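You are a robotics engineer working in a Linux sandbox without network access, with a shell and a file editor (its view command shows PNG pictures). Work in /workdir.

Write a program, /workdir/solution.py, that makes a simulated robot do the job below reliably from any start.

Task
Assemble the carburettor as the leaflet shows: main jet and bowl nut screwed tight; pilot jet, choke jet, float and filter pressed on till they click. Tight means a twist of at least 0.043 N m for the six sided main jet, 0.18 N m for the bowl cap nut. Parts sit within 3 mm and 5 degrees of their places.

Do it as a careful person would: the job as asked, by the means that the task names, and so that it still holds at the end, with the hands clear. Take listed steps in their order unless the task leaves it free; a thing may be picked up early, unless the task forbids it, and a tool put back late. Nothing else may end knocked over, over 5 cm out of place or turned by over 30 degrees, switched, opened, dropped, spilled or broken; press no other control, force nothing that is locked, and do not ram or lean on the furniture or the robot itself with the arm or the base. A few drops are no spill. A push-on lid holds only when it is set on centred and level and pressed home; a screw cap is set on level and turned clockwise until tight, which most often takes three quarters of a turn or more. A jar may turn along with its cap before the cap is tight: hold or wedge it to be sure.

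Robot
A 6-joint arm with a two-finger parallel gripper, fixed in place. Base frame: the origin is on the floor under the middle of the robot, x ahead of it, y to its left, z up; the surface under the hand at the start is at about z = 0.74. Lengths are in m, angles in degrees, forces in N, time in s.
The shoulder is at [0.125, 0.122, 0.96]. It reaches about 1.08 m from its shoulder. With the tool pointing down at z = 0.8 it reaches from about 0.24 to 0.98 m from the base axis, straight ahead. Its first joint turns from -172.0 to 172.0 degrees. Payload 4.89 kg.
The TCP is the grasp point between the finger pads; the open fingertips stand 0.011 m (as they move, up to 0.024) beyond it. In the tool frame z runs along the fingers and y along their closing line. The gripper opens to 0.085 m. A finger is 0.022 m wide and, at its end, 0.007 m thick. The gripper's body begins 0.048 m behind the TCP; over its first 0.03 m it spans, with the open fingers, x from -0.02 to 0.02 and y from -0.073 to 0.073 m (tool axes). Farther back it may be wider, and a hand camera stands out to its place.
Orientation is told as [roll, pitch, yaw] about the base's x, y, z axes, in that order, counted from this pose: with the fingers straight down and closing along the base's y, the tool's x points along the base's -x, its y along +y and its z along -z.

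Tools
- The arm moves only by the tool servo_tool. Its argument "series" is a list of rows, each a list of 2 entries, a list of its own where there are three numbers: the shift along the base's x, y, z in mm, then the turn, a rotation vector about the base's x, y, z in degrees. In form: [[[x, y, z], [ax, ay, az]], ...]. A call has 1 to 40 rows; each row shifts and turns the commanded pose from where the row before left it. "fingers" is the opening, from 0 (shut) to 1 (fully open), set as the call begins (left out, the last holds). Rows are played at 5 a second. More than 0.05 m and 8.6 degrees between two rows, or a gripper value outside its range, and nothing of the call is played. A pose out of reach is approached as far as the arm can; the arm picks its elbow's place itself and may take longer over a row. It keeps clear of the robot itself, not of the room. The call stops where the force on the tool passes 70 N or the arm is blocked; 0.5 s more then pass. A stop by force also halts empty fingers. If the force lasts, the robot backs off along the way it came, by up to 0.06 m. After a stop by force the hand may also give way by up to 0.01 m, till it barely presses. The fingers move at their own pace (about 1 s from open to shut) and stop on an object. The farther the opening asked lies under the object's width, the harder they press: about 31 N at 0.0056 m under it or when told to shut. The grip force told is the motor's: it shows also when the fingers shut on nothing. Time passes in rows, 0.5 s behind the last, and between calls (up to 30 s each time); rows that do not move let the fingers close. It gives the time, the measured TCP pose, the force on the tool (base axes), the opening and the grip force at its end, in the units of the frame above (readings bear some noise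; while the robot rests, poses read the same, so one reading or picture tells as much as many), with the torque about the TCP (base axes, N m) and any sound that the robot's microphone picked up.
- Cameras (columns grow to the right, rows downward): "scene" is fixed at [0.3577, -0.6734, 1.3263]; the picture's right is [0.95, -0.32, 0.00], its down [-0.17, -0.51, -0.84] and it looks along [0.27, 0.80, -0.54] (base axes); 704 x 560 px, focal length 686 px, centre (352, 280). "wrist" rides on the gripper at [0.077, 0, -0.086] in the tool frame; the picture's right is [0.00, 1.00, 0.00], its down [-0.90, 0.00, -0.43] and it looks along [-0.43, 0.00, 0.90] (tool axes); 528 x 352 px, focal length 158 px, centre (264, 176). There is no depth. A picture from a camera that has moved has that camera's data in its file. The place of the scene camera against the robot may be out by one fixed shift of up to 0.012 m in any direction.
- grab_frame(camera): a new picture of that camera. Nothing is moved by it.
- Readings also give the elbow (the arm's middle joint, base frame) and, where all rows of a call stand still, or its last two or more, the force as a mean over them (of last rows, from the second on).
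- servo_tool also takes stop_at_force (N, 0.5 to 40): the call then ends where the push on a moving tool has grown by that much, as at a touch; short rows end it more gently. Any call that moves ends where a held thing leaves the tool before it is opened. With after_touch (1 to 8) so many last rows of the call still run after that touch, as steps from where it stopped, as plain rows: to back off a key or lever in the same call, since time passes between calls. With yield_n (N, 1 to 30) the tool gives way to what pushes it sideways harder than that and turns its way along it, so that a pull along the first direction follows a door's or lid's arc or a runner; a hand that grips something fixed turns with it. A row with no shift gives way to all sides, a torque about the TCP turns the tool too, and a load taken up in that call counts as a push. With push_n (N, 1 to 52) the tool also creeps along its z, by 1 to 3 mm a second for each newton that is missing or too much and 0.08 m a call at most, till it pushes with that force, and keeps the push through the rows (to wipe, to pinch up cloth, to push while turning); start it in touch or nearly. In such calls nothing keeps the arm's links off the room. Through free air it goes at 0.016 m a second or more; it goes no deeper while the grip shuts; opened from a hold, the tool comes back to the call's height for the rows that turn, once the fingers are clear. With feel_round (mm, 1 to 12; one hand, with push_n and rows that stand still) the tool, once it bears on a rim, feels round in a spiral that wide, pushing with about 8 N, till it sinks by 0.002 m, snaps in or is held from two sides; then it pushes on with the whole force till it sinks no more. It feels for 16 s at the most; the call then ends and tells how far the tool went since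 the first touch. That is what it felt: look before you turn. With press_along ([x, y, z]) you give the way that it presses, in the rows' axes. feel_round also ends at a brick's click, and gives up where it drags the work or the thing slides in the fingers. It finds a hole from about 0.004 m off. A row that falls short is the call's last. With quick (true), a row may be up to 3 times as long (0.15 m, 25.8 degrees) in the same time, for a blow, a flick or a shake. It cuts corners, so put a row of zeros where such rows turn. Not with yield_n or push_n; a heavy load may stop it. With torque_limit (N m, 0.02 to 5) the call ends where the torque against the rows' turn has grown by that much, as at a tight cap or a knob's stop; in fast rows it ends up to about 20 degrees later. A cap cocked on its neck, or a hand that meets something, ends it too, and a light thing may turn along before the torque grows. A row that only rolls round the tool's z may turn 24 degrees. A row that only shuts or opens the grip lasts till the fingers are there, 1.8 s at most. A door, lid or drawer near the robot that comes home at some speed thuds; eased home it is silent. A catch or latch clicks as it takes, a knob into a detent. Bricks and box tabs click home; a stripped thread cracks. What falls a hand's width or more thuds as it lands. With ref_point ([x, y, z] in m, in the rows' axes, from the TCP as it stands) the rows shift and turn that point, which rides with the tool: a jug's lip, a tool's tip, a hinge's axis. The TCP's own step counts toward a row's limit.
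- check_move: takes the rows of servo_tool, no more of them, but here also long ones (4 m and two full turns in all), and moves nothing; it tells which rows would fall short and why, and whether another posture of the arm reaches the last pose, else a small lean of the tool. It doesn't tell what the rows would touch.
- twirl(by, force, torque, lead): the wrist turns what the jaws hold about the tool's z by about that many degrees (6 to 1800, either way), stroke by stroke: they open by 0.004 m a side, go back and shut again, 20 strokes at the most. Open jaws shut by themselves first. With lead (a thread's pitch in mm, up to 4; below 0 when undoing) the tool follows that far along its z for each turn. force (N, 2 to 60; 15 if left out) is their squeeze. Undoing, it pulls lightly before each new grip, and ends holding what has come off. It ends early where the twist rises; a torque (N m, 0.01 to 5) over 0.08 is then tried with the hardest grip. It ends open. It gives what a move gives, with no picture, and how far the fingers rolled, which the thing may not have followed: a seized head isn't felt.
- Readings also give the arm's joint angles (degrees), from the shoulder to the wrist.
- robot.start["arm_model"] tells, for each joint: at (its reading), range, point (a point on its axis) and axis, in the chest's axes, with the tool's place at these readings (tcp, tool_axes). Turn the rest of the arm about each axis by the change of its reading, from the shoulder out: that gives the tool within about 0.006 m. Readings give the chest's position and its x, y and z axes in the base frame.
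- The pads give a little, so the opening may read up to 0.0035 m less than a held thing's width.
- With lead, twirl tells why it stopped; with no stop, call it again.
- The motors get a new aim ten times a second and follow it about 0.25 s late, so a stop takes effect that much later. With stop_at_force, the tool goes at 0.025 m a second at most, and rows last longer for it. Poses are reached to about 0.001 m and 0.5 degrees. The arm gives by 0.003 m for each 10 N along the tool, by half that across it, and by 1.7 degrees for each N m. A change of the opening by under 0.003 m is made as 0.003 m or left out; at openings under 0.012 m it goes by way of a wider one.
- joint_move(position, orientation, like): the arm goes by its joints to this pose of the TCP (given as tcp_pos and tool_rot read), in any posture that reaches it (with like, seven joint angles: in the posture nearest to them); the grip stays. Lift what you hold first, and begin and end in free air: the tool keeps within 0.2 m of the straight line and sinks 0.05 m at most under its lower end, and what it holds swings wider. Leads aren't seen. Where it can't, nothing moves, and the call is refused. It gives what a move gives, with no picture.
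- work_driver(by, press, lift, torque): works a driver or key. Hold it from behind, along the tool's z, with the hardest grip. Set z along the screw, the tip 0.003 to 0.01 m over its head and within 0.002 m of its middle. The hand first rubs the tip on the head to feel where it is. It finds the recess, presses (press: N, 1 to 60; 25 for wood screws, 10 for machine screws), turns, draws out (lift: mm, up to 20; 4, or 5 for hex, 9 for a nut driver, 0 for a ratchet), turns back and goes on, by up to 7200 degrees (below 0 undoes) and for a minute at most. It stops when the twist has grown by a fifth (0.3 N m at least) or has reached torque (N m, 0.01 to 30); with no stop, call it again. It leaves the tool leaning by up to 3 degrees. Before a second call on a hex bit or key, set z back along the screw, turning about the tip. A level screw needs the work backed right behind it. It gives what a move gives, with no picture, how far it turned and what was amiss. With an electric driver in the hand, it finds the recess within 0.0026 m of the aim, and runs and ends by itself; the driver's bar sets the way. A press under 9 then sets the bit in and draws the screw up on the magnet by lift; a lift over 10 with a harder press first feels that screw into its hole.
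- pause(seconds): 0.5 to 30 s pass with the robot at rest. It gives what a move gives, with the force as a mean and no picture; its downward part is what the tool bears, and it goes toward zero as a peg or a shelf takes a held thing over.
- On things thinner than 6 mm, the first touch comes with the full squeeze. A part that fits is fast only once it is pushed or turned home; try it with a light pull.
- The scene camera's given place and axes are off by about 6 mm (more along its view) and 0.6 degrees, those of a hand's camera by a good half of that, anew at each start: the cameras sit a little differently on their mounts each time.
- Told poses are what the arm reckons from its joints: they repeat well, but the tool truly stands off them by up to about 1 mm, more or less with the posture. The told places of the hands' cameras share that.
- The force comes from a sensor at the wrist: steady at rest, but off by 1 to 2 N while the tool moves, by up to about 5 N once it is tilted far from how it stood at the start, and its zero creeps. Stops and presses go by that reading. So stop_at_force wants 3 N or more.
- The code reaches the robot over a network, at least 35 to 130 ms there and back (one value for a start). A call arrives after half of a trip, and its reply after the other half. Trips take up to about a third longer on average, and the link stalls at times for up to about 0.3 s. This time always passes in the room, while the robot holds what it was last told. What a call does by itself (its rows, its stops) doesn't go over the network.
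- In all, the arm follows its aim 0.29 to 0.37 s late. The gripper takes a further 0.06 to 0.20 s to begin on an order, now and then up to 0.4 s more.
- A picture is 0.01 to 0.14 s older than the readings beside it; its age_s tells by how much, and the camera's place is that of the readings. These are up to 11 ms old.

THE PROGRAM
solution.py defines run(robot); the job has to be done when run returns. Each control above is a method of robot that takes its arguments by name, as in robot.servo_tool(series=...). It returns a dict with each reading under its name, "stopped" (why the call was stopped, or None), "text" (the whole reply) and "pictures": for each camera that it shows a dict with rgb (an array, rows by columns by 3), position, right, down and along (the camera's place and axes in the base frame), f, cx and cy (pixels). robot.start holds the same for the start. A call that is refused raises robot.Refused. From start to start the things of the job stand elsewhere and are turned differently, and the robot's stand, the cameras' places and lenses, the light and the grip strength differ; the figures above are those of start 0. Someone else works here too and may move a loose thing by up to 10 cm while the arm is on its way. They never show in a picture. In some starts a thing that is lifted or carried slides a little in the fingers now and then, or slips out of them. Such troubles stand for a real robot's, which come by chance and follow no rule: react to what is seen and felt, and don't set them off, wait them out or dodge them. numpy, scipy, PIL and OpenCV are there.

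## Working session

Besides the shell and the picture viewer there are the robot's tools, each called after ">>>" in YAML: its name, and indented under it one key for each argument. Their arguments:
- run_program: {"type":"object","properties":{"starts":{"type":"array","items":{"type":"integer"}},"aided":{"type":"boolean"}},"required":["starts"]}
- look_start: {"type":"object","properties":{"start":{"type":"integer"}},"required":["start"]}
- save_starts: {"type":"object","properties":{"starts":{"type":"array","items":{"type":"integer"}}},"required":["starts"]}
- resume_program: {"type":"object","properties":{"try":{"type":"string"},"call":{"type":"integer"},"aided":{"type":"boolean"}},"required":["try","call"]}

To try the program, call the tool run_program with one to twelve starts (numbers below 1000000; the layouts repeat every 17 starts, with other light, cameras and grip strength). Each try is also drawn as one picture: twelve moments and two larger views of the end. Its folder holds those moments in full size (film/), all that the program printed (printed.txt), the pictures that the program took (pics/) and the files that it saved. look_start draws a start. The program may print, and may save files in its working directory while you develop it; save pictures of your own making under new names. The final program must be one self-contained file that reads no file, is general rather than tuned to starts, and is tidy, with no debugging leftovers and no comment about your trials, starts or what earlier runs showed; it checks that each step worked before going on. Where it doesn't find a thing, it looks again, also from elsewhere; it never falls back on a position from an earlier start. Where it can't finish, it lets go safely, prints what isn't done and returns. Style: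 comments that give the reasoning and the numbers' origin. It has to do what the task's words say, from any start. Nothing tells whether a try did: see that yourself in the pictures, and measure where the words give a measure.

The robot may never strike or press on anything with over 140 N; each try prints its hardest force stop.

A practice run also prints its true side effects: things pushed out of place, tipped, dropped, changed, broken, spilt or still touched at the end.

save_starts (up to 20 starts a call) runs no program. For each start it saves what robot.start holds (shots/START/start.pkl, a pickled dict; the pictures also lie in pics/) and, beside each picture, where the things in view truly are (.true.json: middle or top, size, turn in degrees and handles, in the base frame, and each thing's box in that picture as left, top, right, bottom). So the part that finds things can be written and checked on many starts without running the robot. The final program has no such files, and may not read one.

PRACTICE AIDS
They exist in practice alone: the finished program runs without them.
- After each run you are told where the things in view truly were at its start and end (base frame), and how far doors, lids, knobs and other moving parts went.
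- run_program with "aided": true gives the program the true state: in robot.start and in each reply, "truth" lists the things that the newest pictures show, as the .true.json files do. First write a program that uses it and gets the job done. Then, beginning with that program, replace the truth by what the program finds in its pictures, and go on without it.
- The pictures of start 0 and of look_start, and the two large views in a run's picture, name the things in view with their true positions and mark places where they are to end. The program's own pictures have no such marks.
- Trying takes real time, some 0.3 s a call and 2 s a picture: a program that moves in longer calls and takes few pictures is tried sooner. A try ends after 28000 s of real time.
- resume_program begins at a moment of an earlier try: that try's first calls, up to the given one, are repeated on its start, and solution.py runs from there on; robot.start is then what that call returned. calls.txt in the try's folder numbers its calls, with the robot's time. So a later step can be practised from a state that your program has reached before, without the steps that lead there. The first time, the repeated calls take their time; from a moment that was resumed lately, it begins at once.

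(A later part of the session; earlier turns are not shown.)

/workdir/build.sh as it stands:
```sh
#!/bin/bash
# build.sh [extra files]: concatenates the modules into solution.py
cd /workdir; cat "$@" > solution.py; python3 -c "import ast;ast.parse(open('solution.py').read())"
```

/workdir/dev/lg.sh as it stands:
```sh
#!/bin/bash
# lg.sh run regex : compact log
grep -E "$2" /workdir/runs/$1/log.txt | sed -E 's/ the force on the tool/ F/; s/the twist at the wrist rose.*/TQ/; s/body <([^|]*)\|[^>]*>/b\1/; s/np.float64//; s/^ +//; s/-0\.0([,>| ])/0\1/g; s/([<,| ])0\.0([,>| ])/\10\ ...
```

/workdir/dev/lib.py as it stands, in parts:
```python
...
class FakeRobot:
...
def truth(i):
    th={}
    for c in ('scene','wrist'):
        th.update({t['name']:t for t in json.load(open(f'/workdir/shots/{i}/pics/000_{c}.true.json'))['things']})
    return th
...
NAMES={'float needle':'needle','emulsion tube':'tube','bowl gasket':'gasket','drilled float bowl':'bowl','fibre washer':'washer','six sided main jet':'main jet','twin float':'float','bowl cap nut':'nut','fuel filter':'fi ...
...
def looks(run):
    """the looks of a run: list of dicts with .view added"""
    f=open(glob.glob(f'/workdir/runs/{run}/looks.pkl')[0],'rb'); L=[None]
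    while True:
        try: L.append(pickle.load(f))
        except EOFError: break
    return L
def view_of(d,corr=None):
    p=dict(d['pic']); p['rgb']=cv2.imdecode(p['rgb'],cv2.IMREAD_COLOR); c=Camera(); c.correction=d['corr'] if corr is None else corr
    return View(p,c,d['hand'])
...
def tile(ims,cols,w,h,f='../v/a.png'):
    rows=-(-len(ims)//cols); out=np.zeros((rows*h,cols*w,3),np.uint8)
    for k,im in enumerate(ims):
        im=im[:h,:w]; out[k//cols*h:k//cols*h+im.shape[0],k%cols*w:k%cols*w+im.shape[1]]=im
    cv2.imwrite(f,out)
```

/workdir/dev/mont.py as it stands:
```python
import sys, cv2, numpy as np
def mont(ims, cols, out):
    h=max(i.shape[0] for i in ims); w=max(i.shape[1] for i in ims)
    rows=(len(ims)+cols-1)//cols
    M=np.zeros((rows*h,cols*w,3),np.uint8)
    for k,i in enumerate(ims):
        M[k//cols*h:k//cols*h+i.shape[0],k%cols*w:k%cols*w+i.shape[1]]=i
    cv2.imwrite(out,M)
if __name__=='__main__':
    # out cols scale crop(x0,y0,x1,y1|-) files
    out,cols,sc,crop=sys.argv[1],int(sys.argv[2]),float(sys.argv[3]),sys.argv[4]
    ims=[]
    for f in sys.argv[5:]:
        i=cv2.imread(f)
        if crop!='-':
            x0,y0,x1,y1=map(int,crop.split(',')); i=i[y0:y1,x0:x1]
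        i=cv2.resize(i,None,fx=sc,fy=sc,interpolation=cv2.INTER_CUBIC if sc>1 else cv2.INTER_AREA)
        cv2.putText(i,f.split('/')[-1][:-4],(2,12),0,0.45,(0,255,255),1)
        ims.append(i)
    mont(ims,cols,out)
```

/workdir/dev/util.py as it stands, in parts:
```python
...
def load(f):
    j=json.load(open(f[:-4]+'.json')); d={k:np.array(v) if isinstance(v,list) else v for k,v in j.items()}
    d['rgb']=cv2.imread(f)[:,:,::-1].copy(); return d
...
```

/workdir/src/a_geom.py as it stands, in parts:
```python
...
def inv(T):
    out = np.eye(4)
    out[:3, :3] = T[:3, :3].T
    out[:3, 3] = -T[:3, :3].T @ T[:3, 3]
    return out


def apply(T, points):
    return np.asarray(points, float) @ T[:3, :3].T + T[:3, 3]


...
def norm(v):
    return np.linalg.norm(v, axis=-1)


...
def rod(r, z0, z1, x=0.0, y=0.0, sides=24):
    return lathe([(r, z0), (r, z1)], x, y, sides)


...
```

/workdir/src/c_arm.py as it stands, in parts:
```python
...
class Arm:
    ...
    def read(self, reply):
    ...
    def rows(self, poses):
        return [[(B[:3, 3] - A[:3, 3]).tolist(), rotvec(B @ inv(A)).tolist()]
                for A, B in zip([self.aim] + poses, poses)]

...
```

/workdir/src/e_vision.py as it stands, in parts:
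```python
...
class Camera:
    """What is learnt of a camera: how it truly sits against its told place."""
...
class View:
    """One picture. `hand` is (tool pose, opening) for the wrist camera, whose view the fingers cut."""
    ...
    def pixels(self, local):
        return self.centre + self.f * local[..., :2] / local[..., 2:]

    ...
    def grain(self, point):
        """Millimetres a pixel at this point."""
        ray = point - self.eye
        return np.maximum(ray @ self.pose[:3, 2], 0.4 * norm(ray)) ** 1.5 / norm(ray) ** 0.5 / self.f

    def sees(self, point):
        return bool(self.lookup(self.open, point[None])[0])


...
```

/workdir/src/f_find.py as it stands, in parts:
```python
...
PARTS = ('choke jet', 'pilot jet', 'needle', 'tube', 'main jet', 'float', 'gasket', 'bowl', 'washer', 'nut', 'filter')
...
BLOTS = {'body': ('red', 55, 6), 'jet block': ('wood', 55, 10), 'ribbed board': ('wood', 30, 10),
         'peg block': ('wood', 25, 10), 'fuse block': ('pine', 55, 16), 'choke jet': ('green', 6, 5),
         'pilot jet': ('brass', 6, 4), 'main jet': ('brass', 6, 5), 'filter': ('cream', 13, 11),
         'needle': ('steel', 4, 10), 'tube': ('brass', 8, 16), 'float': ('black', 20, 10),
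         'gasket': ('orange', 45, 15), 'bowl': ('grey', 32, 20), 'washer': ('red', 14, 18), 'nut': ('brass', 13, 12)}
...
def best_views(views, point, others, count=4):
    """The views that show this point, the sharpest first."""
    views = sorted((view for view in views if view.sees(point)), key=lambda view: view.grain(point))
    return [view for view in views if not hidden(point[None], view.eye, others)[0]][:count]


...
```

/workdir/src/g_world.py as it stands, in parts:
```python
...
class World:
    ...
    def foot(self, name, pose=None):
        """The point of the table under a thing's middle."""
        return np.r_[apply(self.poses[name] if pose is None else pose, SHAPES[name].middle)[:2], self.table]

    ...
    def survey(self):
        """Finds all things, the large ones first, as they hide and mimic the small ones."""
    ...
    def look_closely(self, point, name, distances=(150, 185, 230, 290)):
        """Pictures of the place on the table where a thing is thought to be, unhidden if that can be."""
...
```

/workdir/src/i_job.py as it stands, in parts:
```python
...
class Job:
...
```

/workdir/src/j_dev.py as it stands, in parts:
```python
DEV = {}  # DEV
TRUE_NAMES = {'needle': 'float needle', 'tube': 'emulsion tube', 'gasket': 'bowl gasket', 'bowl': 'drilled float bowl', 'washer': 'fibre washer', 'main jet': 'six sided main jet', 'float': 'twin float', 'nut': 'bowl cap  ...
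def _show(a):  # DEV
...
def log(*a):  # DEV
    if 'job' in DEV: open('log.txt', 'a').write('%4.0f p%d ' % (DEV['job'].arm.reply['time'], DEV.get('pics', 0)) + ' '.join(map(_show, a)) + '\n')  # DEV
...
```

```bash
cd /workdir/dev && cat > crop.py <<'EOF'
exec(open('/workdir/dev/lib.py').read())
def tru(d,n):
    tr=d['truth']; t=[t for t in (tr['things'] if isinstance(tr,dict) else tr or []) if NAMES.get(t['name'],t['name'])==n]
    return t[0] if t else None
def crop(v,p,r,size,img=None):
    u=v.pixels(apply(inv(v.pose),p)); h=int(r/v.grain(p))+2; im=v.rgb[:,:,::-1] if img is None else img
    im=cv2.copyMakeBorder(im,h,h,h,h,0); x,y=u.round().astype(int)
    return cv2.resize(im[y:y+2*h+1,x:x+2*h+1],(size,size),interpolation=cv2.INTER_CUBIC)
EOF
cat > t22.py <<'EOF'
exec(open('crop.py').read())
ims=[]
for run,n,r,ks in (('037_start21','needle',20,range(8,24)),('037_start33','needle',20,range(8,24)),('037_start26','gasket',55,range(8,24)),('037_start31','bowl',55,(68,69,72,73)),('037_start32','bowl',55,range(-6,0))):
    L=looks(run); corr=L[-1]['corr']; p=np.array([tru(L[k],n) for k in ks if tru(L[k],n)][0]['centre'])*1000
    V=best_views([view_of(L[k],corr) for k in ks],p,[],3)
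    col=BLOTS[n][0]
    for v in V: ims+=[crop(v,p,r,180),crop(v,p,r,180,cv2.cvtColor(v.colours[col],8))]
    ims+=[np.zeros((9,9,3),np.uint8)]*(-len(ims)%6)
    print(run,[round(float(v.grain(p)),1) for v in V],[v.rgb[tuple(v.pixels(apply(inv(v.pose),p+(30,0,0))).astype(int)[::-1])] for v in V])
tile(ims,6,180,180)
EOF
python3 t22.py; ./lg.sh 037_start31 'hover tube|grip tube|lifted' | sed -n '4,8p'
```

```text
037_start21 [0.7, 0.9, 1.0] [array([ 79, 113, 159], dtype=uint8), array([ 73, 105, 149], dtype=uint8), array([100, 128, 163], dtype=uint8)]
037_start33 [1.1, 1.3, 1.5] [array([45, 65, 93], dtype=uint8), array([ 58,  81, 110], dtype=uint8), array([ 55,  78, 108], dtype=uint8)]
037_start26 [0.9, 1.1, 1.3] [array([222, 215, 196], dtype=uint8), array([193, 199, 213], dtype=uint8), array([239, 227, 201], dtype=uint8)]
037_start31 [0.8, 0.9, 0.9] [array([61, 70, 76], dtype=uint8), array([55, 65, 69], dtype=uint8), array([68, 79, 83], dtype=uint8)]
037_start32 [0.9, 0.9, 0.9] [array([70, 74, 84], dtype=uint8), array([71, 73, 81], dtype=uint8), array([31, 35, 41], dtype=uint8)]
264 p35 grip tube 10.80 39.00
266 p36 lifted TRUE -0.4,0.3,0.1 tilt 1
271 p37 hover tube b-0.1,0,0 hand <-0.5,0,1.4|0,-0.9,0> 0.64 0.68 TRUE -0.2,0.6,0.1 tilt 1
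433 p44 grip tube 10.00 38.80
435 p45 lifted TRUE 0.2,-0.2,0 tilt 86
```

View /workdir/v/a.png

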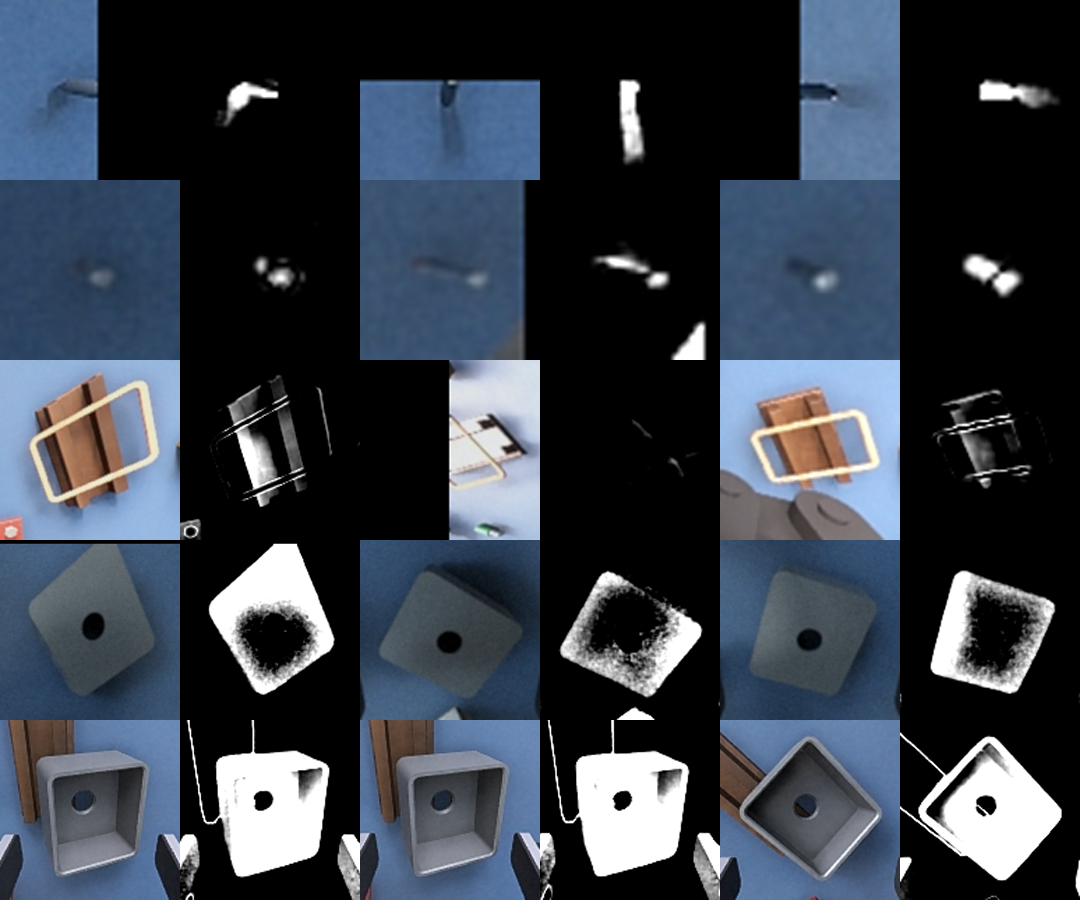

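>>> save_starts:
  starts: [17,18,19,20,21,22,23,24,25,26,27,28,29,30,31,32,33,34,35,36]

```text
shots/17: start.pkl, pics/000_scene.true.json, pics/000_wrist.true.json
shots/18: start.pkl, pics/000_scene.true.json, pics/000_wrist.true.json
shots/19: start.pkl, pics/000_scene.true.json, pics/000_wrist.true.json
shots/20: start.pkl, pics/000_scene.true.json, pics/000_wrist.true.json
shots/21: start.pkl, pics/000_scene.true.json, pics/000_wrist.true.json
shots/22: start.pkl, pics/000_scene.true.json, pics/000_wrist.true.json
shots/23: start.pkl, pics/000_scene.true.json, pics/000_wrist.true.json
shots/24: start.pkl, pics/000_scene.true.json, pics/000_wrist.true.json
shots/25: start.pkl, pics/000_scene.true.json, pics/000_wrist.true.json
shots/26: start.pkl, pics/000_scene.true.json, pics/000_wrist.true.json
shots/27: start.pkl, pics/000_scene.true.json, pics/000_wrist.true.json
shots/28: start.pkl, pics/000_scene.true.json, pics/000_wrist.true.json
shots/29: start.pkl, pics/000_scene.true.json, pics/000_wrist.true.json
shots/30: start.pkl, pics/000_scene.true.json, pics/000_wrist.true.json
shots/31: start.pkl, pics/000_scene.true.json, pics/000_wrist.true.json
shots/32: start.pkl, pics/000_scene.true.json, pics/000_wrist.true.json
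shots/33: start.pkl, pics/000_scene.true.json, pics/000_wrist.true.json
shots/34: start.pkl, pics/000_scene.true.json, pics/000_wrist.true.json
shots/35: start.pkl, pics/000_scene.true.json, pics/000_wrist.true.json
shots/36: start.pkl, pics/000_scene.true.json, pics/000_wrist.true.json
```

>>> save_starts:
  starts: [37,38,39,40,41,42,43,44,45,46,47,48,49,50,51,52,53,54,55,56]

```text
shots/37: start.pkl, pics/000_scene.true.json, pics/000_wrist.true.json
shots/38: start.pkl, pics/000_scene.true.json, pics/000_wrist.true.json
shots/39: start.pkl, pics/000_scene.true.json, pics/000_wrist.true.json
shots/40: start.pkl, pics/000_scene.true.json, pics/000_wrist.true.json
shots/41: start.pkl, pics/000_scene.true.json, pics/000_wrist.true.json
shots/42: start.pkl, pics/000_scene.true.json, pics/000_wrist.true.json
shots/43: start.pkl, pics/000_scene.true.json, pics/000_wrist.true.json
shots/44: start.pkl, pics/000_scene.true.json, pics/000_wrist.true.json
shots/45: start.pkl, pics/000_scene.true.json, pics/000_wrist.true.json
shots/46: start.pkl, pics/000_scene.true.json, pics/000_wrist.true.json
shots/47: start.pkl, pics/000_scene.true.json, pics/000_wrist.true.json
shots/48: start.pkl, pics/000_scene.true.json, pics/000_wrist.true.json
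shots/49: start.pkl, pics/000_scene.true.json, pics/000_wrist.true.json
shots/50: start.pkl, pics/000_scene.true.json, pics/000_wrist.true.json
shots/51: start.pkl, pics/000_scene.true.json, pics/000_wrist.true.json
shots/52: start.pkl, pics/000_scene.true.json, pics/000_wrist.true.json
shots/53: start.pkl, pics/000_scene.true.json, pics/000_wrist.true.json
shots/54: start.pkl, pics/000_scene.true.json, pics/000_wrist.true.json
shots/55: start.pkl, pics/000_scene.true.json, pics/000_wrist.true.json
shots/56: start.pkl, pics/000_scene.true.json, pics/000_wrist.true.json
```

>>> save_starts:
  starts: [57,58,59,60,61,62,63,64,65,66,67,68,69,70,71,72,73,74,75,76]

```text
shots/57: start.pkl, pics/000_scene.true.json, pics/000_wrist.true.json
shots/58: start.pkl, pics/000_scene.true.json, pics/000_wrist.true.json
shots/59: start.pkl, pics/000_scene.true.json, pics/000_wrist.true.json
shots/60: start.pkl, pics/000_scene.true.json, pics/000_wrist.true.json
shots/61: start.pkl, pics/000_scene.true.json, pics/000_wrist.true.json
shots/62: start.pkl, pics/000_scene.true.json, pics/000_wrist.true.json
shots/63: start.pkl, pics/000_scene.true.json, pics/000_wrist.true.json
shots/64: start.pkl, pics/000_scene.true.json, pics/000_wrist.true.json
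shots/65: start.pkl, pics/000_scene.true.json, pics/000_wrist.true.json
shots/66: start.pkl, pics/000_scene.true.json, pics/000_wrist.true.json
shots/67: start.pkl, pics/000_scene.true.json, pics/000_wrist.true.json
shots/68: start.pkl, pics/000_scene.true.json, pics/000_wrist.true.json
shots/69: start.pkl, pics/000_scene.true.json, pics/000_wrist.true.json
shots/70: start.pkl, pics/000_scene.true.json, pics/000_wrist.true.json
shots/71: start.pkl, pics/000_scene.true.json, pics/000_wrist.true.json
shots/72: start.pkl, pics/000_scene.true.json, pics/000_wrist.true.json
shots/73: start.pkl, pics/000_scene.true.json, pics/000_wrist.true.json
shots/74: start.pkl, pics/000_scene.true.json, pics/000_wrist.true.json
shots/75: start.pkl, pics/000_scene.true.json, pics/000_wrist.true.json
shots/76: start.pkl, pics/000_scene.true.json, pics/000_wrist.true.json
```

```bash
cd /workdir/dev; cat > t22.py <<'EOF'
exec(open('crop.py').read())
ims=[]; rows=[]
for i in range(17,77):
    s=FakeRobot(i).start; p=s['pictures']['wrist']; v=View(p,Camera()); th=truth(i)
    g=th.get('bowl gasket'); c=np.array(g['centre'])*1000 if g else np.array([600,-100,750.])
    c=(c+np.array([680,-40,750]))/2
    im=crop(v,c,190,130) if v.sees(c) else cv2.resize(v.rgb[:,:,::-1],(130,130)); im=im.copy(); cv2.putText(im,str(i),(2,12),0,.4,(0,255,255)); ims.append(im)
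    r,g_,b=cv2.GaussianBlur(v.rgb.astype(np.float32),(0,0),1).transpose(2,0,1); t=r+g_+b+20; w=(r-b)/t; gr=(g_-(r+b)/2)/t
    m=(v.colours['bench']>200); m&=w<np.percentile(w[m],70)
    out=[i,np.median(w[m]),np.median(gr[m]),np.median(t[m])]
    bw=th.get('drilled float bowl')
    if bw and v.sees(np.array(bw['centre'])*1000):
        q=np.array(bw['centre'])*1000+(0,0,15)+rod(17,0,0)[:24]; u=v.pixels(apply(inv(v.pose),q)).round().astype(int).clip(0,v.size-1)
        out+=[np.median(x[u[:,1],u[:,0]]) for x in (w,gr,t)]
    else: out+=[np.nan]*3
    rows.append(out)
R=np.array(rows); print(np.nanpercentile(R[:,1:],[0,5,50,95,100],axis=0).round(3))
ok=~np.isnan(R[:,4]); print('corr',np.corrcoef(R[ok,1],R[ok,4])[0,1],np.corrcoef(R[ok,2],R[ok,5])[0,1],np.polyfit(R[ok,1],R[ok,4],1),np.polyfit(R[ok,2],R[ok,5],1))
tile(ims,10,130,130)
EOF
python3 t22.py
```

```text
[[ -0.2   -0.01 261.24  -0.07  -0.01 105.88]
 [ -0.17  -0.01 262.93  -0.06  -0.01 295.75]
 [ -0.15  -0.01 325.74  -0.02   0.01 438.78]
 [ -0.11   0.   462.11   0.01   0.01 645.05]
 [ -0.09   0.   535.29   0.03   0.01 779.9 ]]
corr 0.44272606895469074 0.6510799119067352 [0.47 0.05] [0.89 0.01]
```

View /workdir/v/a.png

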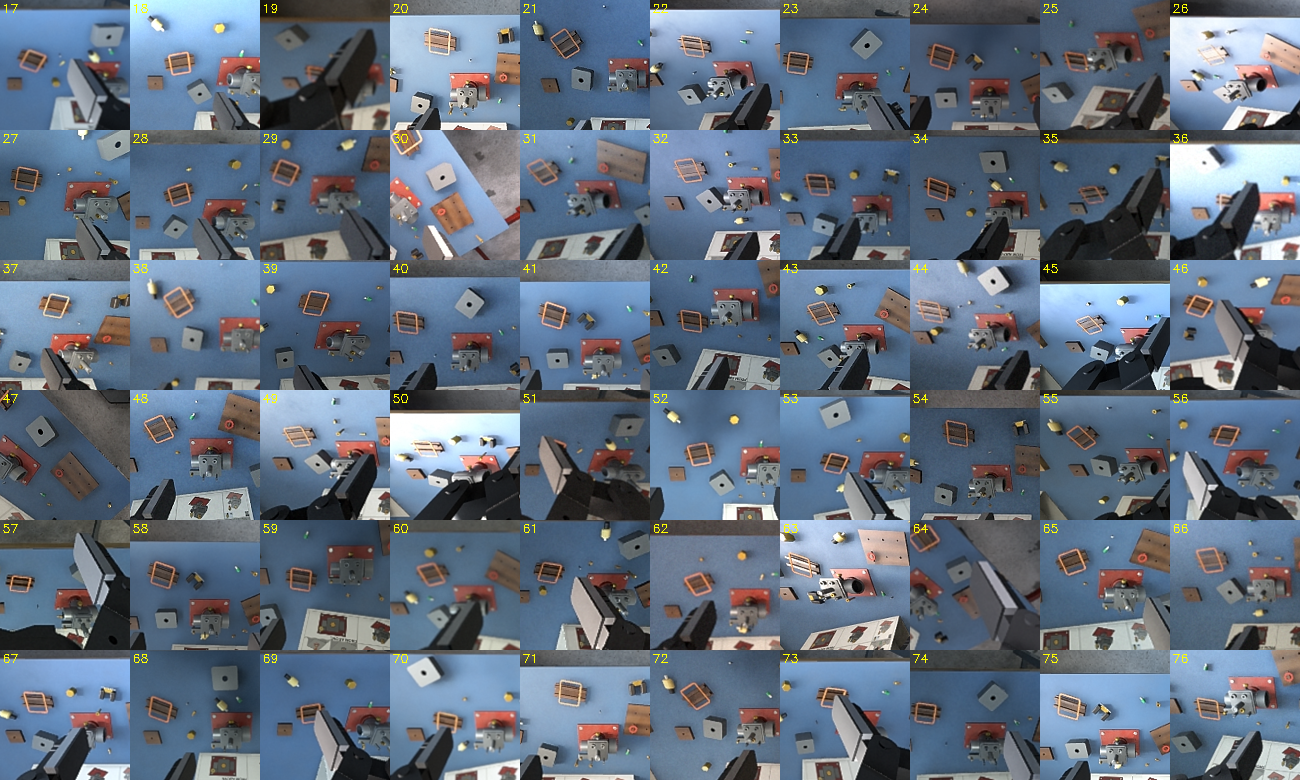

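```bash
cd /workdir && cat > dev/gather.py <<'EOF'
def assemble(job):
    w = job.world
    try: w.survey()
    except Trouble as t: print(t); return
    log('survey', {n: w.foot(n)[:2].round().tolist() for n in w.poses})
    import pickle
    th, f = {}, open('looks.pkl', 'rb')
    try:
        while True:
            tr = pickle.load(f)['truth']
            th.update({t['name']: t for t in (tr['things'] if isinstance(tr, dict) else tr or [])})
    except EOFError: pass
    for n in PARTS:
        p = np.r_[np.array(th[TRUE_NAMES.get(n, n)]['centre'][:2]) * 1000, w.table]
        if n not in w.poses or norm(w.foot(n) - p) > 6: print(n, 'missed', end='; ')
        try: w.look_closely(p, n)
        except Trouble as t: print(n, t)
        log('close', n)
Job.assemble = assemble
def run(robot):
    job = DEV['job'] = Job(robot); job.assemble()
EOF
./build.sh src/[a-j]_*.py dev/gather.py
```

```text
(no output)
```

>>> run_program:
  starts: [18,20,26,30,35,36,45,47,50,63]
  aided: true

```text
start 18: the program ran to its end; ended at 148 s after 76 calls; force stops 0; side effects: none; picture: runs/041_start18/film.png
truly, at the start (base frame, m): emulsion tube middle [0.833, 0.175, 0.756], turned 50.0 degrees; bowl gasket middle [0.668, -0.132, 0.755], turned -79.0 degrees; drilled float bowl middle [0.767, -0.065, 0.756], turned -55.0 degrees; fibre washer middle [0.653, 0.259, 0.758], turned -73.0 degrees; pilot jet middle [0.824, 0.082, 0.744], turned 16.0 degrees; choke jet middle [0.637, 0.052, 0.745], turned 177.0 degrees; six sided main jet middle [0.831, 0.002, 0.744], turned 63.0 degrees; twin float middle [0.537, 0.122, 0.749], turned 82.0 degrees; bowl cap nut middle [0.564, -0.031, 0.751], turned 45.0 degrees; fuel filter middle [0.555, -0.199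, 0.751], turned -131.0 degrees; ribbed board middle [0.668, -0.132, 0.747], turned -79.0 degrees; peg block middle [0.74, -0.21, 0.748], turned -90.0 degrees; ten amp fuse middle [0.653, -0.34, 0.759], turned -90.0 degrees; fifteen amp fuse middle [0.707, -0.34, 0.759], turned -90.0 degrees; thirty amp fuse middle [0.653, -0.37, 0.759], turned -90.0 degrees; twenty amp fuse middle [0.707, -0.37, 0.759], turned -90.0 degrees
truly, at the end (base frame, m): emulsion tube middle [0.833, 0.175, 0.756], turned 50.0 degrees; bowl gasket middle [0.668, -0.132, 0.755], turned -79.0 degrees; drilled float bowl middle [0.767, -0.065, 0.756], turned -55.0 degrees; fibre washer middle [0.653, 0.259, 0.758], turned -73.0 degrees; pilot jet middle [0.824, 0.082, 0.744], turned 16.0 degrees; choke jet middle [0.637, 0.052, 0.745], turned 177.0 degrees; six sided main jet middle [0.831, 0.002, 0.744], turned 63.0 degrees; twin float middle [0.537, 0.122, 0.749], turned 82.0 degrees; bowl cap nut middle [0.564, -0.031, 0.751], turned 45.0 degrees; fuel filter middle [0.555, -0.199, 0.751], turned -131.0 degrees; ribbed board middle [0.668, -0.132, 0.747], turned -79.0 degrees; ten amp fuse middle [0.653, -0.34, 0.759], turned -90.0 degrees; peg block middle [0.74, -0.21, 0.748], turned -90.0 degrees; thirty amp fuse middle [0.653, -0.37, 0.759], turned -90.0 degrees; fifteen amp fuse middle [0.707, -0.34, 0.759], turned -90.0 degrees; slotted block middle [0.68, -0.385, 0.748], turned -90.0 degrees

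start 20: the program ran to its end; ended at 174 s after 91 calls; force stops 0; side effects: none; picture: runs/041_start20/film.png
truly, at the start (base frame, m): emulsion tube middle [0.789, -0.114, 0.756], turned -12.0 degrees; bowl gasket middle [0.55, -0.119, 0.755], turned -101.0 degrees; drilled float bowl middle [0.758, -0.212, 0.756], turned -109.0 degrees; fibre washer middle [0.66, 0.069, 0.758], turned -95.0 degrees; pilot jet middle [0.778, 0.138, 0.744], turned 49.0 degrees; choke jet middle [0.753, 0.062, 0.745], turned 164.0 degrees; six sided main jet middle [0.81, -0.067, 0.744], turned 180.0 degrees; twin float middle [0.533, 0.072, 0.749], turned 100.0 degrees; bowl cap nut middle [0.595, -0.33, 0.751], turned 46.0 degrees; fuel filter middle [0.639, -0.298, 0.751], turned 171.0 degrees; jet block middle [0.64, 0.116, 0.748], turned -95.0 degrees; ribbed board middle [0.55, -0.119, 0.747], turned -101.0 degrees
truly, at the end (base frame, m): emulsion tube middle [0.789, -0.114, 0.756], turned -12.0 degrees; bowl gasket middle [0.55, -0.119, 0.755], turned -101.0 degrees; drilled float bowl middle [0.758, -0.212, 0.756], turned -109.0 degrees; fibre washer middle [0.66, 0.069, 0.758], turned -95.0 degrees; pilot jet middle [0.778, 0.138, 0.744], turned 49.0 degrees; choke jet middle [0.753, 0.062, 0.745], turned 164.0 degrees; six sided main jet middle [0.81, -0.067, 0.744], turned 180.0 degrees; twin float middle [0.533, 0.072, 0.749], turned 100.0 degrees; bowl cap nut middle [0.595, -0.33, 0.751], turned 46.0 degrees; fuel filter middle [0.639, -0.298, 0.751], turned 171.0 degrees; peg block middle [0.687, -0.312, 0.748], turned -110.0 degrees; fifteen amp fuse middle [0.707, -0.44, 0.759], turned -90.0 degrees; twenty amp fuse middle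 [0.707, -0.47, 0.759], turned -90.0 degrees; slotted block middle [0.68, -0.485, 0.748], turned -90.0 degrees; ten amp fuse middle [0.653, -0.5, 0.759], turned -90.0 degrees; ribbed board middle [0.55, -0.119, 0.747], turned -101.0 degrees

start 26: the program ran to its end; ended at 174 s after 90 calls; force stops 0; side effects: none; picture: runs/041_start26/film.png
truly, at the start (base frame, m): emulsion tube middle [0.52, -0.043, 0.756], turned 52.0 degrees; bowl gasket middle [0.606, -0.153, 0.755], turned -76.0 degrees; drilled float bowl middle [0.765, -0.163, 0.756], turned 115.0 degrees; fibre washer middle [0.606, 0.037, 0.758], turned -121.0 degrees; pilot jet middle [0.604, 0.208, 0.744], turned -66.0 degrees; choke jet middle [0.699, -0.188, 0.745], turned 61.0 degrees; six sided main jet middle [0.753, 0.293, 0.744], turned 84.0 degrees; twin float middle [0.604, 0.272, 0.749], turned 106.0 degrees; bowl cap nut middle [0.535, -0.135, 0.751], turned -116.0 degrees; fuel filter middle [0.69, -0.247, 0.751], turned -152.0 degrees
truly, at the end (base frame, m): emulsion tube middle [0.52, -0.043, 0.756], turned 52.0 degrees; bowl gasket middle [0.606, -0.153, 0.755], turned -76.0 degrees; drilled float bowl middle [0.765, -0.163, 0.756], turned 115.0 degrees; choke jet middle [0.699, -0.188, 0.745], turned 61.0 degrees; six sided main jet middle [0.753, 0.293, 0.744], turned 84.0 degrees; bowl cap nut middle [0.535, -0.135, 0.751], turned -116.0 degrees; fuel filter middle [0.69, -0.247, 0.751], turned -152.0 degrees; peg block middle [0.74, -0.31, 0.748], turned -90.0 degrees; ribbed board middle [0.606, -0.153, 0.747], turned -76.0 degrees; jet block middle [0.608, 0.088, 0.748], turned -121.0 degrees; carburettor leaflet middle [0.98, 0.015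, 0.873], turned -101.0 degrees
gasket missed;

start 30: the program ran to its end; ended at 155 s after 76 calls; force stops 0; side effects: none; picture: runs/041_start30/film.png
truly, at the start (base frame, m): emulsion tube middle [0.688, -0.072, 0.756], turned -28.0 degrees; bowl gasket middle [0.349, -0.375, 0.755], turned -145.0 degrees; drilled float bowl middle [0.452, -0.264, 0.756], turned 30.0 degrees; fibre washer middle [0.572, -0.238, 0.758], turned -142.0 degrees; pilot jet middle [0.693, -0.302, 0.744], turned 70.0 degrees; choke jet middle [0.652, -0.318, 0.745], turned -122.0 degrees; six sided main jet middle [0.49, -0.357, 0.75], turned 135.0 degrees; twin float middle [0.778, -0.296, 0.749], turned -136.0 degrees; bowl cap nut middle [0.341, -0.531, 0.751], turned -49.0 degrees; fuel filter middle [0.491, -0.464, 0.751], turned 150.0 degrees; ribbed board middle [0.349, -0.375, 0.747], turned -145.0 degrees; peg block middle [0.375, -0.601, 0.748], turned -135.0 degrees; carburettor leaflet middle [0.674, -0.591, 0.873], turned -137.0 degrees; ten amp fuse middle [0.221, -0.631, 0.759], turned -135.0 degrees; fifteen amp fuse middle [0.26, -0.67, 0.759], turned -135.0 degrees; thirty amp fuse middle [0.2, -0.653, 0.759], turned -135.0 degrees
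truly, at the end (base frame, m): emulsion tube middle [0.688, -0.072, 0.756], turned -28.0 degrees; bowl gasket middle [0.349, -0.375, 0.755], turned -145.0 degrees; drilled float bowl middle [0.452, -0.264, 0.756], turned 30.0 degrees; fibre washer middle [0.572, -0.238, 0.758], turned -142.0 degrees; pilot jet middle [0.693, -0.302, 0.744], turned 70.0 degrees; choke jet middle [0.652, -0.318, 0.745], turned -122.0 degrees; six sided main jet middle [0.49, -0.357, 0.75], turned 135.0 degrees; twin float middle [0.778, -0.296, 0.749], turned -136.0 degrees; bowl cap nut middle [0.341, -0.531, 0.751], turned -49.0 degrees; fuel filter middle [0.414, -0.429, 0.751], turned -120.0 degrees; ribbed board middle [0.349, -0.375, 0.747], turned -145.0 degrees; peg block middle [0.375, -0.601, 0.748], turned -135.0 degrees; carburettor leaflet middle [0.674, -0.591, 0.873], turned -137.0 degrees; jet block middle [0.592, -0.191, 0.748], turned -142.0 degrees; fifteen amp fuse middle [0.26, -0.67, 0.759], turned -135.0 degrees; ten amp fuse middle [0.221, -0.631, 0.759], turned -135.0 degrees

start 35: the program ran to its end; ended at 150 s after 76 calls; force stops 0; side effects: none; picture: runs/041_start35/film.png
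truly, at the start (base frame, m): emulsion tube middle [0.833, 0.175, 0.756], turned 50.0 degrees; bowl gasket middle [0.668, -0.132, 0.755], turned -79.0 degrees; drilled float bowl middle [0.767, -0.065, 0.756], turned -55.0 degrees; fibre washer middle [0.653, 0.259, 0.758], turned -73.0 degrees; pilot jet middle [0.824, 0.081, 0.744], turned 16.0 degrees; choke jet middle [0.637, 0.052, 0.745], turned 177.0 degrees; six sided main jet middle [0.831, 0.002, 0.744], turned 63.0 degrees; twin float middle [0.537, 0.122, 0.749], turned 82.0 degrees; bowl cap nut middle [0.564, -0.031, 0.751], turned 45.0 degrees; fuel filter middle [0.555, -0.2, 0.751], turned -131.0 degrees
truly, at the end (base frame, m): emulsion tube middle [0.833, 0.175, 0.756], turned 50.0 degrees; bowl gasket middle [0.668, -0.132, 0.755], turned -79.0 degrees; drilled float bowl middle [0.767, -0.065, 0.756], turned -55.0 degrees; fibre washer middle [0.653, 0.259, 0.758], turned -73.0 degrees; pilot jet middle [0.824, 0.081, 0.744], turned 16.0 degrees; choke jet middle [0.637, 0.052, 0.745], turned 177.0 degrees; six sided main jet middle [0.831, 0.002, 0.744], turned 63.0 degrees; twin float middle [0.537, 0.122, 0.749], turned 82.0 degrees; bowl cap nut middle [0.564, -0.031, 0.751], turned 45.0 degrees; fuel filter middle [0.555, -0.2, 0.751], turned -131.0 degrees; ribbed board middle [0.668, -0.132, 0.747], turned -79.0 degrees; ten amp fuse middle [0.653, -0.34, 0.759], turned -90.0 degrees; peg block middle [0.74, -0.21, 0.748], turned -90.0 degrees; fifteen amp fuse middle [0.707, -0.34, 0.759], turned -90.0 degrees; slotted block middle [0.68, -0.385, 0.748], turned -90.0 degrees; twenty amp fuse middle [0.707, -0.37, 0.759], turned -90.0 degrees

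start 36: the program ran to its end; ended at 180 s after 90 calls; force stops 0; side effects: none; picture: runs/041_start36/film.png
truly, at the start (base frame, m): emulsion tube middle [0.799, 0.244, 0.756], turned 70.0 degrees; bowl gasket middle [0.736, -0.092, 0.755], turned -104.0 degrees; drilled float bowl middle [0.572, -0.117, 0.756], turned -155.0 degrees; fibre washer middle [0.677, 0.214, 0.758], turned -99.0 degrees; pilot jet middle [0.855, 0.047, 0.744], turned 98.0 degrees; choke jet middle [0.662, 0.147, 0.745], turned -87.0 degrees; six sided main jet middle [0.658, -0.031, 0.744], turned -72.0 degrees; twin float middle [0.772, 0.373, 0.749], turned 65.0 degrees; bowl cap nut middle [0.646, 0.102, 0.751], turned 28.0 degrees; fuel filter middle [0.834, -0.054, 0.751], turned 135.0 degrees; jet block middle [0.659, 0.262, 0.748], turned -99.0 degrees
truly, at the end (base frame, m): bowl gasket middle [0.736, -0.092, 0.755], turned -104.0 degrees; drilled float bowl middle [0.572, -0.117, 0.756], turned -155.0 degrees; fibre washer middle [0.677, 0.214, 0.758], turned -99.0 degrees; pilot jet middle [0.855, 0.047, 0.744], turned 98.0 degrees; choke jet middle [0.662, 0.147, 0.745], turned -87.0 degrees; six sided main jet middle [0.658, -0.031, 0.744], turned -72.0 degrees; bowl cap nut middle [0.646, 0.102, 0.751], turned 28.0 degrees; fuel filter middle [0.834, -0.054, 0.751], turned 135.0 degrees; ribbed board middle [0.736, -0.092, 0.747], turned -104.0 degrees; peg block middle [0.79, -0.21, 0.748], turned -90.0 degrees; carburettor leaflet middle [1.021, 0.082, 0.873], turned -76.0 degrees; slotted block middle [0.73, -0.385, 0.748], turned -90.0 degrees; jet block middle [0.659, 0.262, 0.748], turned -99.0 degrees
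gasket missed;

start 45: the program ran to its end; ended at 158 s after 75 calls; force stops 0; side effects: none; picture: runs/041_start45/film.png
truly, at the start (base frame, m): float needle middle [0.601, 0.151, 0.748], turned 121.0 degrees; emulsion tube middle [0.708, 0.11, 0.756], turned -74.0 degrees; bowl gasket middle [0.678, -0.147, 0.755], turned -70.0 degrees; drilled float bowl middle [0.8, -0.148, 0.756], turned 60.0 degrees; fibre washer middle [0.7, 0.169, 0.758], turned -114.0 degrees; pilot jet middle [0.656, 0.053, 0.744], turned -21.0 degrees; choke jet middle [0.646, 0.091, 0.745], turned -87.0 degrees; six sided main jet middle [0.599, -0.127, 0.744], turned -63.0 degrees; twin float middle [0.872, 0.298, 0.749], turned -161.0 degrees; bowl cap nut middle [0.583, -0.003, 0.751], turned -116.0 degrees; fuel filter middle [0.866, -0.018, 0.751], turned 71.0 degrees; jet block middle [0.696, 0.22, 0.748], turned -114.0 degrees
truly, at the end (base frame, m): float needle middle [0.601, 0.151, 0.748], turned 121.0 degrees; emulsion tube middle [0.708, 0.11, 0.756], turned -74.0 degrees; bowl gasket middle [0.678, -0.147, 0.755], turned -70.0 degrees; drilled float bowl middle [0.8, -0.148, 0.756], turned 60.0 degrees; fibre washer middle [0.7, 0.169, 0.758], turned -114.0 degrees; pilot jet middle [0.656, 0.053, 0.744], turned -21.0 degrees; choke jet middle [0.646, 0.091, 0.745], turned -87.0 degrees; six sided main jet middle [0.599, -0.127, 0.744], turned -63.0 degrees; twin float middle [0.872, 0.298, 0.749], turned -161.0 degrees; bowl cap nut middle [0.583, -0.003, 0.751], turned -116.0 degrees; fuel filter middle [0.866, -0.018, 0.751], turned 71.0 degrees; carburettor leaflet middle [1.009, -0.058, 0.873], turned -88.0 degrees; ribbed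 board middle [0.678, -0.147, 0.747], turned -70.0 degrees; peg block middle [0.79, -0.26, 0.748], turned -90.0 degrees; jet block middle [0.696, 0.22, 0.748], turned -114.0 degrees; slotted block middle [0.73, -0.435, 0.748], turned -90.0 degrees
needle missed;

start 47: the program ran to its end; ended at 156 s after 77 calls; force stops 0; side effects: none; picture: runs/041_start47/film.png
truly, at the start (base frame, m): float needle middle [0.606, -0.443, 0.748], turned 83.0 degrees; emulsion tube middle [0.688, -0.072, 0.756], turned -28.0 degrees; bowl gasket middle [0.349, -0.375, 0.755], turned -145.0 degrees; drilled float bowl middle [0.452, -0.264, 0.756], turned 30.0 degrees; fibre washer middle [0.572, -0.238, 0.758], turned -142.0 degrees; pilot jet middle [0.693, -0.302, 0.744], turned 70.0 degrees; choke jet middle [0.652, -0.318, 0.745], turned -122.0 degrees; six sided main jet middle [0.49, -0.357, 0.75], turned 135.0 degrees; twin float middle [0.778, -0.296, 0.749], turned -136.0 degrees; bowl cap nut middle [0.341, -0.531, 0.751], turned -49.0 degrees; fuel filter middle [0.491, -0.464, 0.751], turned 150.0 degrees; jet block middle [0.592, -0.191, 0.748], turned -142.0 degrees
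truly, at the end (base frame, m): bowl gasket middle [0.349, -0.375, 0.755], turned -145.0 degrees; drilled float bowl middle [0.452, -0.264, 0.756], turned 30.0 degrees; fibre washer middle [0.572, -0.238, 0.758], turned -142.0 degrees; choke jet middle [0.652, -0.318, 0.745], turned -122.0 degrees; six sided main jet middle [0.49, -0.357, 0.75], turned 135.0 degrees; bowl cap nut middle [0.341, -0.531, 0.751], turned -49.0 degrees; fuel filter middle [0.491, -0.464, 0.751], turned 150.0 degrees; ribbed board middle [0.349, -0.375, 0.747], turned -145.0 degrees; peg block middle [0.375, -0.601, 0.748], turned -135.0 degrees; carburettor leaflet middle [0.674, -0.591, 0.873], turned -137.0 degrees; jet block middle [0.592, -0.191, 0.748], turned -142.0 degrees

start 50: the program ran to its end; ended at 168 s after 91 calls; force stops 0; side effects: none; picture: runs/041_start50/film.png
truly, at the start (base frame, m): float needle middle [0.624, 0.286, 0.748], turned -100.0 degrees; emulsion tube middle [0.638, -0.005, 0.756], turned -116.0 degrees; bowl gasket middle [0.608, -0.194, 0.755], turned -94.0 degrees; drilled float bowl middle [0.755, -0.205, 0.756], turned 157.0 degrees; fibre washer middle [0.685, 0.112, 0.758], turned -83.0 degrees; pilot jet middle [0.805, 0.009, 0.744], turned 2.0 degrees; choke jet middle [0.75, 0.244, 0.745], turned -8.0 degrees; six sided main jet middle [0.757, 0.161, 0.744], turned 79.0 degrees; twin float middle [0.581, 0.027, 0.749], turned 76.0 degrees; bowl cap nut middle [0.575, -0.08, 0.751], turned 65.0 degrees; fuel filter middle [0.651, -0.301, 0.751], turned 61.0 degrees
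truly, at the end (base frame, m): float needle middle [0.624, 0.286, 0.748], turned -100.0 degrees; emulsion tube middle [0.638, -0.005, 0.756], turned -116.0 degrees; bowl gasket middle [0.608, -0.194, 0.755], turned -94.0 degrees; drilled float bowl middle [0.755, -0.205, 0.756], turned 157.0 degrees; fibre washer middle [0.685, 0.112, 0.758], turned -83.0 degrees; pilot jet middle [0.805, 0.009, 0.744], turned 2.0 degrees; choke jet middle [0.75, 0.244, 0.745], turned -8.0 degrees; six sided main jet middle [0.757, 0.161, 0.744], turned 79.0 degrees; twin float middle [0.581, 0.027, 0.749], turned 76.0 degrees; bowl cap nut middle [0.575, -0.08, 0.751], turned 65.0 degrees; fuel filter middle [0.651, -0.301, 0.751], turned 61.0 degrees; peg block middle [0.74, -0.31, 0.748], turned -90.0 degrees; ribbed board middle [0.608, -0.194, 0.747], turned -94.0 degrees; ten amp fuse middle [0.653, -0.44, 0.759], turned -90.0 degrees; fifteen amp fuse middle [0.707, -0.44, 0.759], turned -90.0 degrees; thirty amp fuse middle [0.653, -0.47, 0.759], turned -90.0 degrees

start 63: the program ran to its end; ended at 154 s after 75 calls; force stops 0; side effects: none; picture: runs/041_start63/film.png
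truly, at the start (base frame, m): emulsion tube middle [0.658, -0.165, 0.756], turned 153.0 degrees; bowl gasket middle [0.537, -0.287, 0.755], turned -111.0 degrees; drilled float bowl middle [0.542, -0.413, 0.756], turned 85.0 degrees; fibre washer middle [0.51, -0.037, 0.758], turned -92.0 degrees; pilot jet middle [0.412, 0.107, 0.744], turned -79.0 degrees; six sided main jet middle [0.559, 0.11, 0.744], turned 27.0 degrees; twin float middle [0.654, -0.306, 0.749], turned 172.0 degrees; bowl cap nut middle [0.454, -0.287, 0.751], turned 54.0 degrees; fuel filter middle [0.456, -0.123, 0.751], turned -62.0 degrees
truly, at the end (base frame, m): float needle middle [0.655, -0.014, 0.748], turned 41.0 degrees; emulsion tube middle [0.658, -0.165, 0.756], turned 153.0 degrees; bowl gasket middle [0.537, -0.287, 0.755], turned -111.0 degrees; drilled float bowl middle [0.542, -0.413, 0.756], turned 85.0 degrees; fibre washer middle [0.51, -0.037, 0.758], turned -92.0 degrees; choke jet middle [0.64, -0.046, 0.745], turned -166.0 degrees; six sided main jet middle [0.559, 0.11, 0.744], turned 27.0 degrees; twin float middle [0.654, -0.306, 0.749], turned 172.0 degrees; bowl cap nut middle [0.454, -0.287, 0.751], turned 54.0 degrees; fuel filter middle [0.456, -0.123, 0.751], turned -62.0 degrees; jet block middle [0.487, 0.009, 0.748], turned -92.0 degrees; ribbed board middle [0.537, -0.287, 0.747], turned -111.0 degrees; peg block middle [0.64, -0.41, 0.748], turned -90.0 degrees; carburettor leaflet middle [0.875, -0.194, 0.873], turned -78.0 degrees
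```

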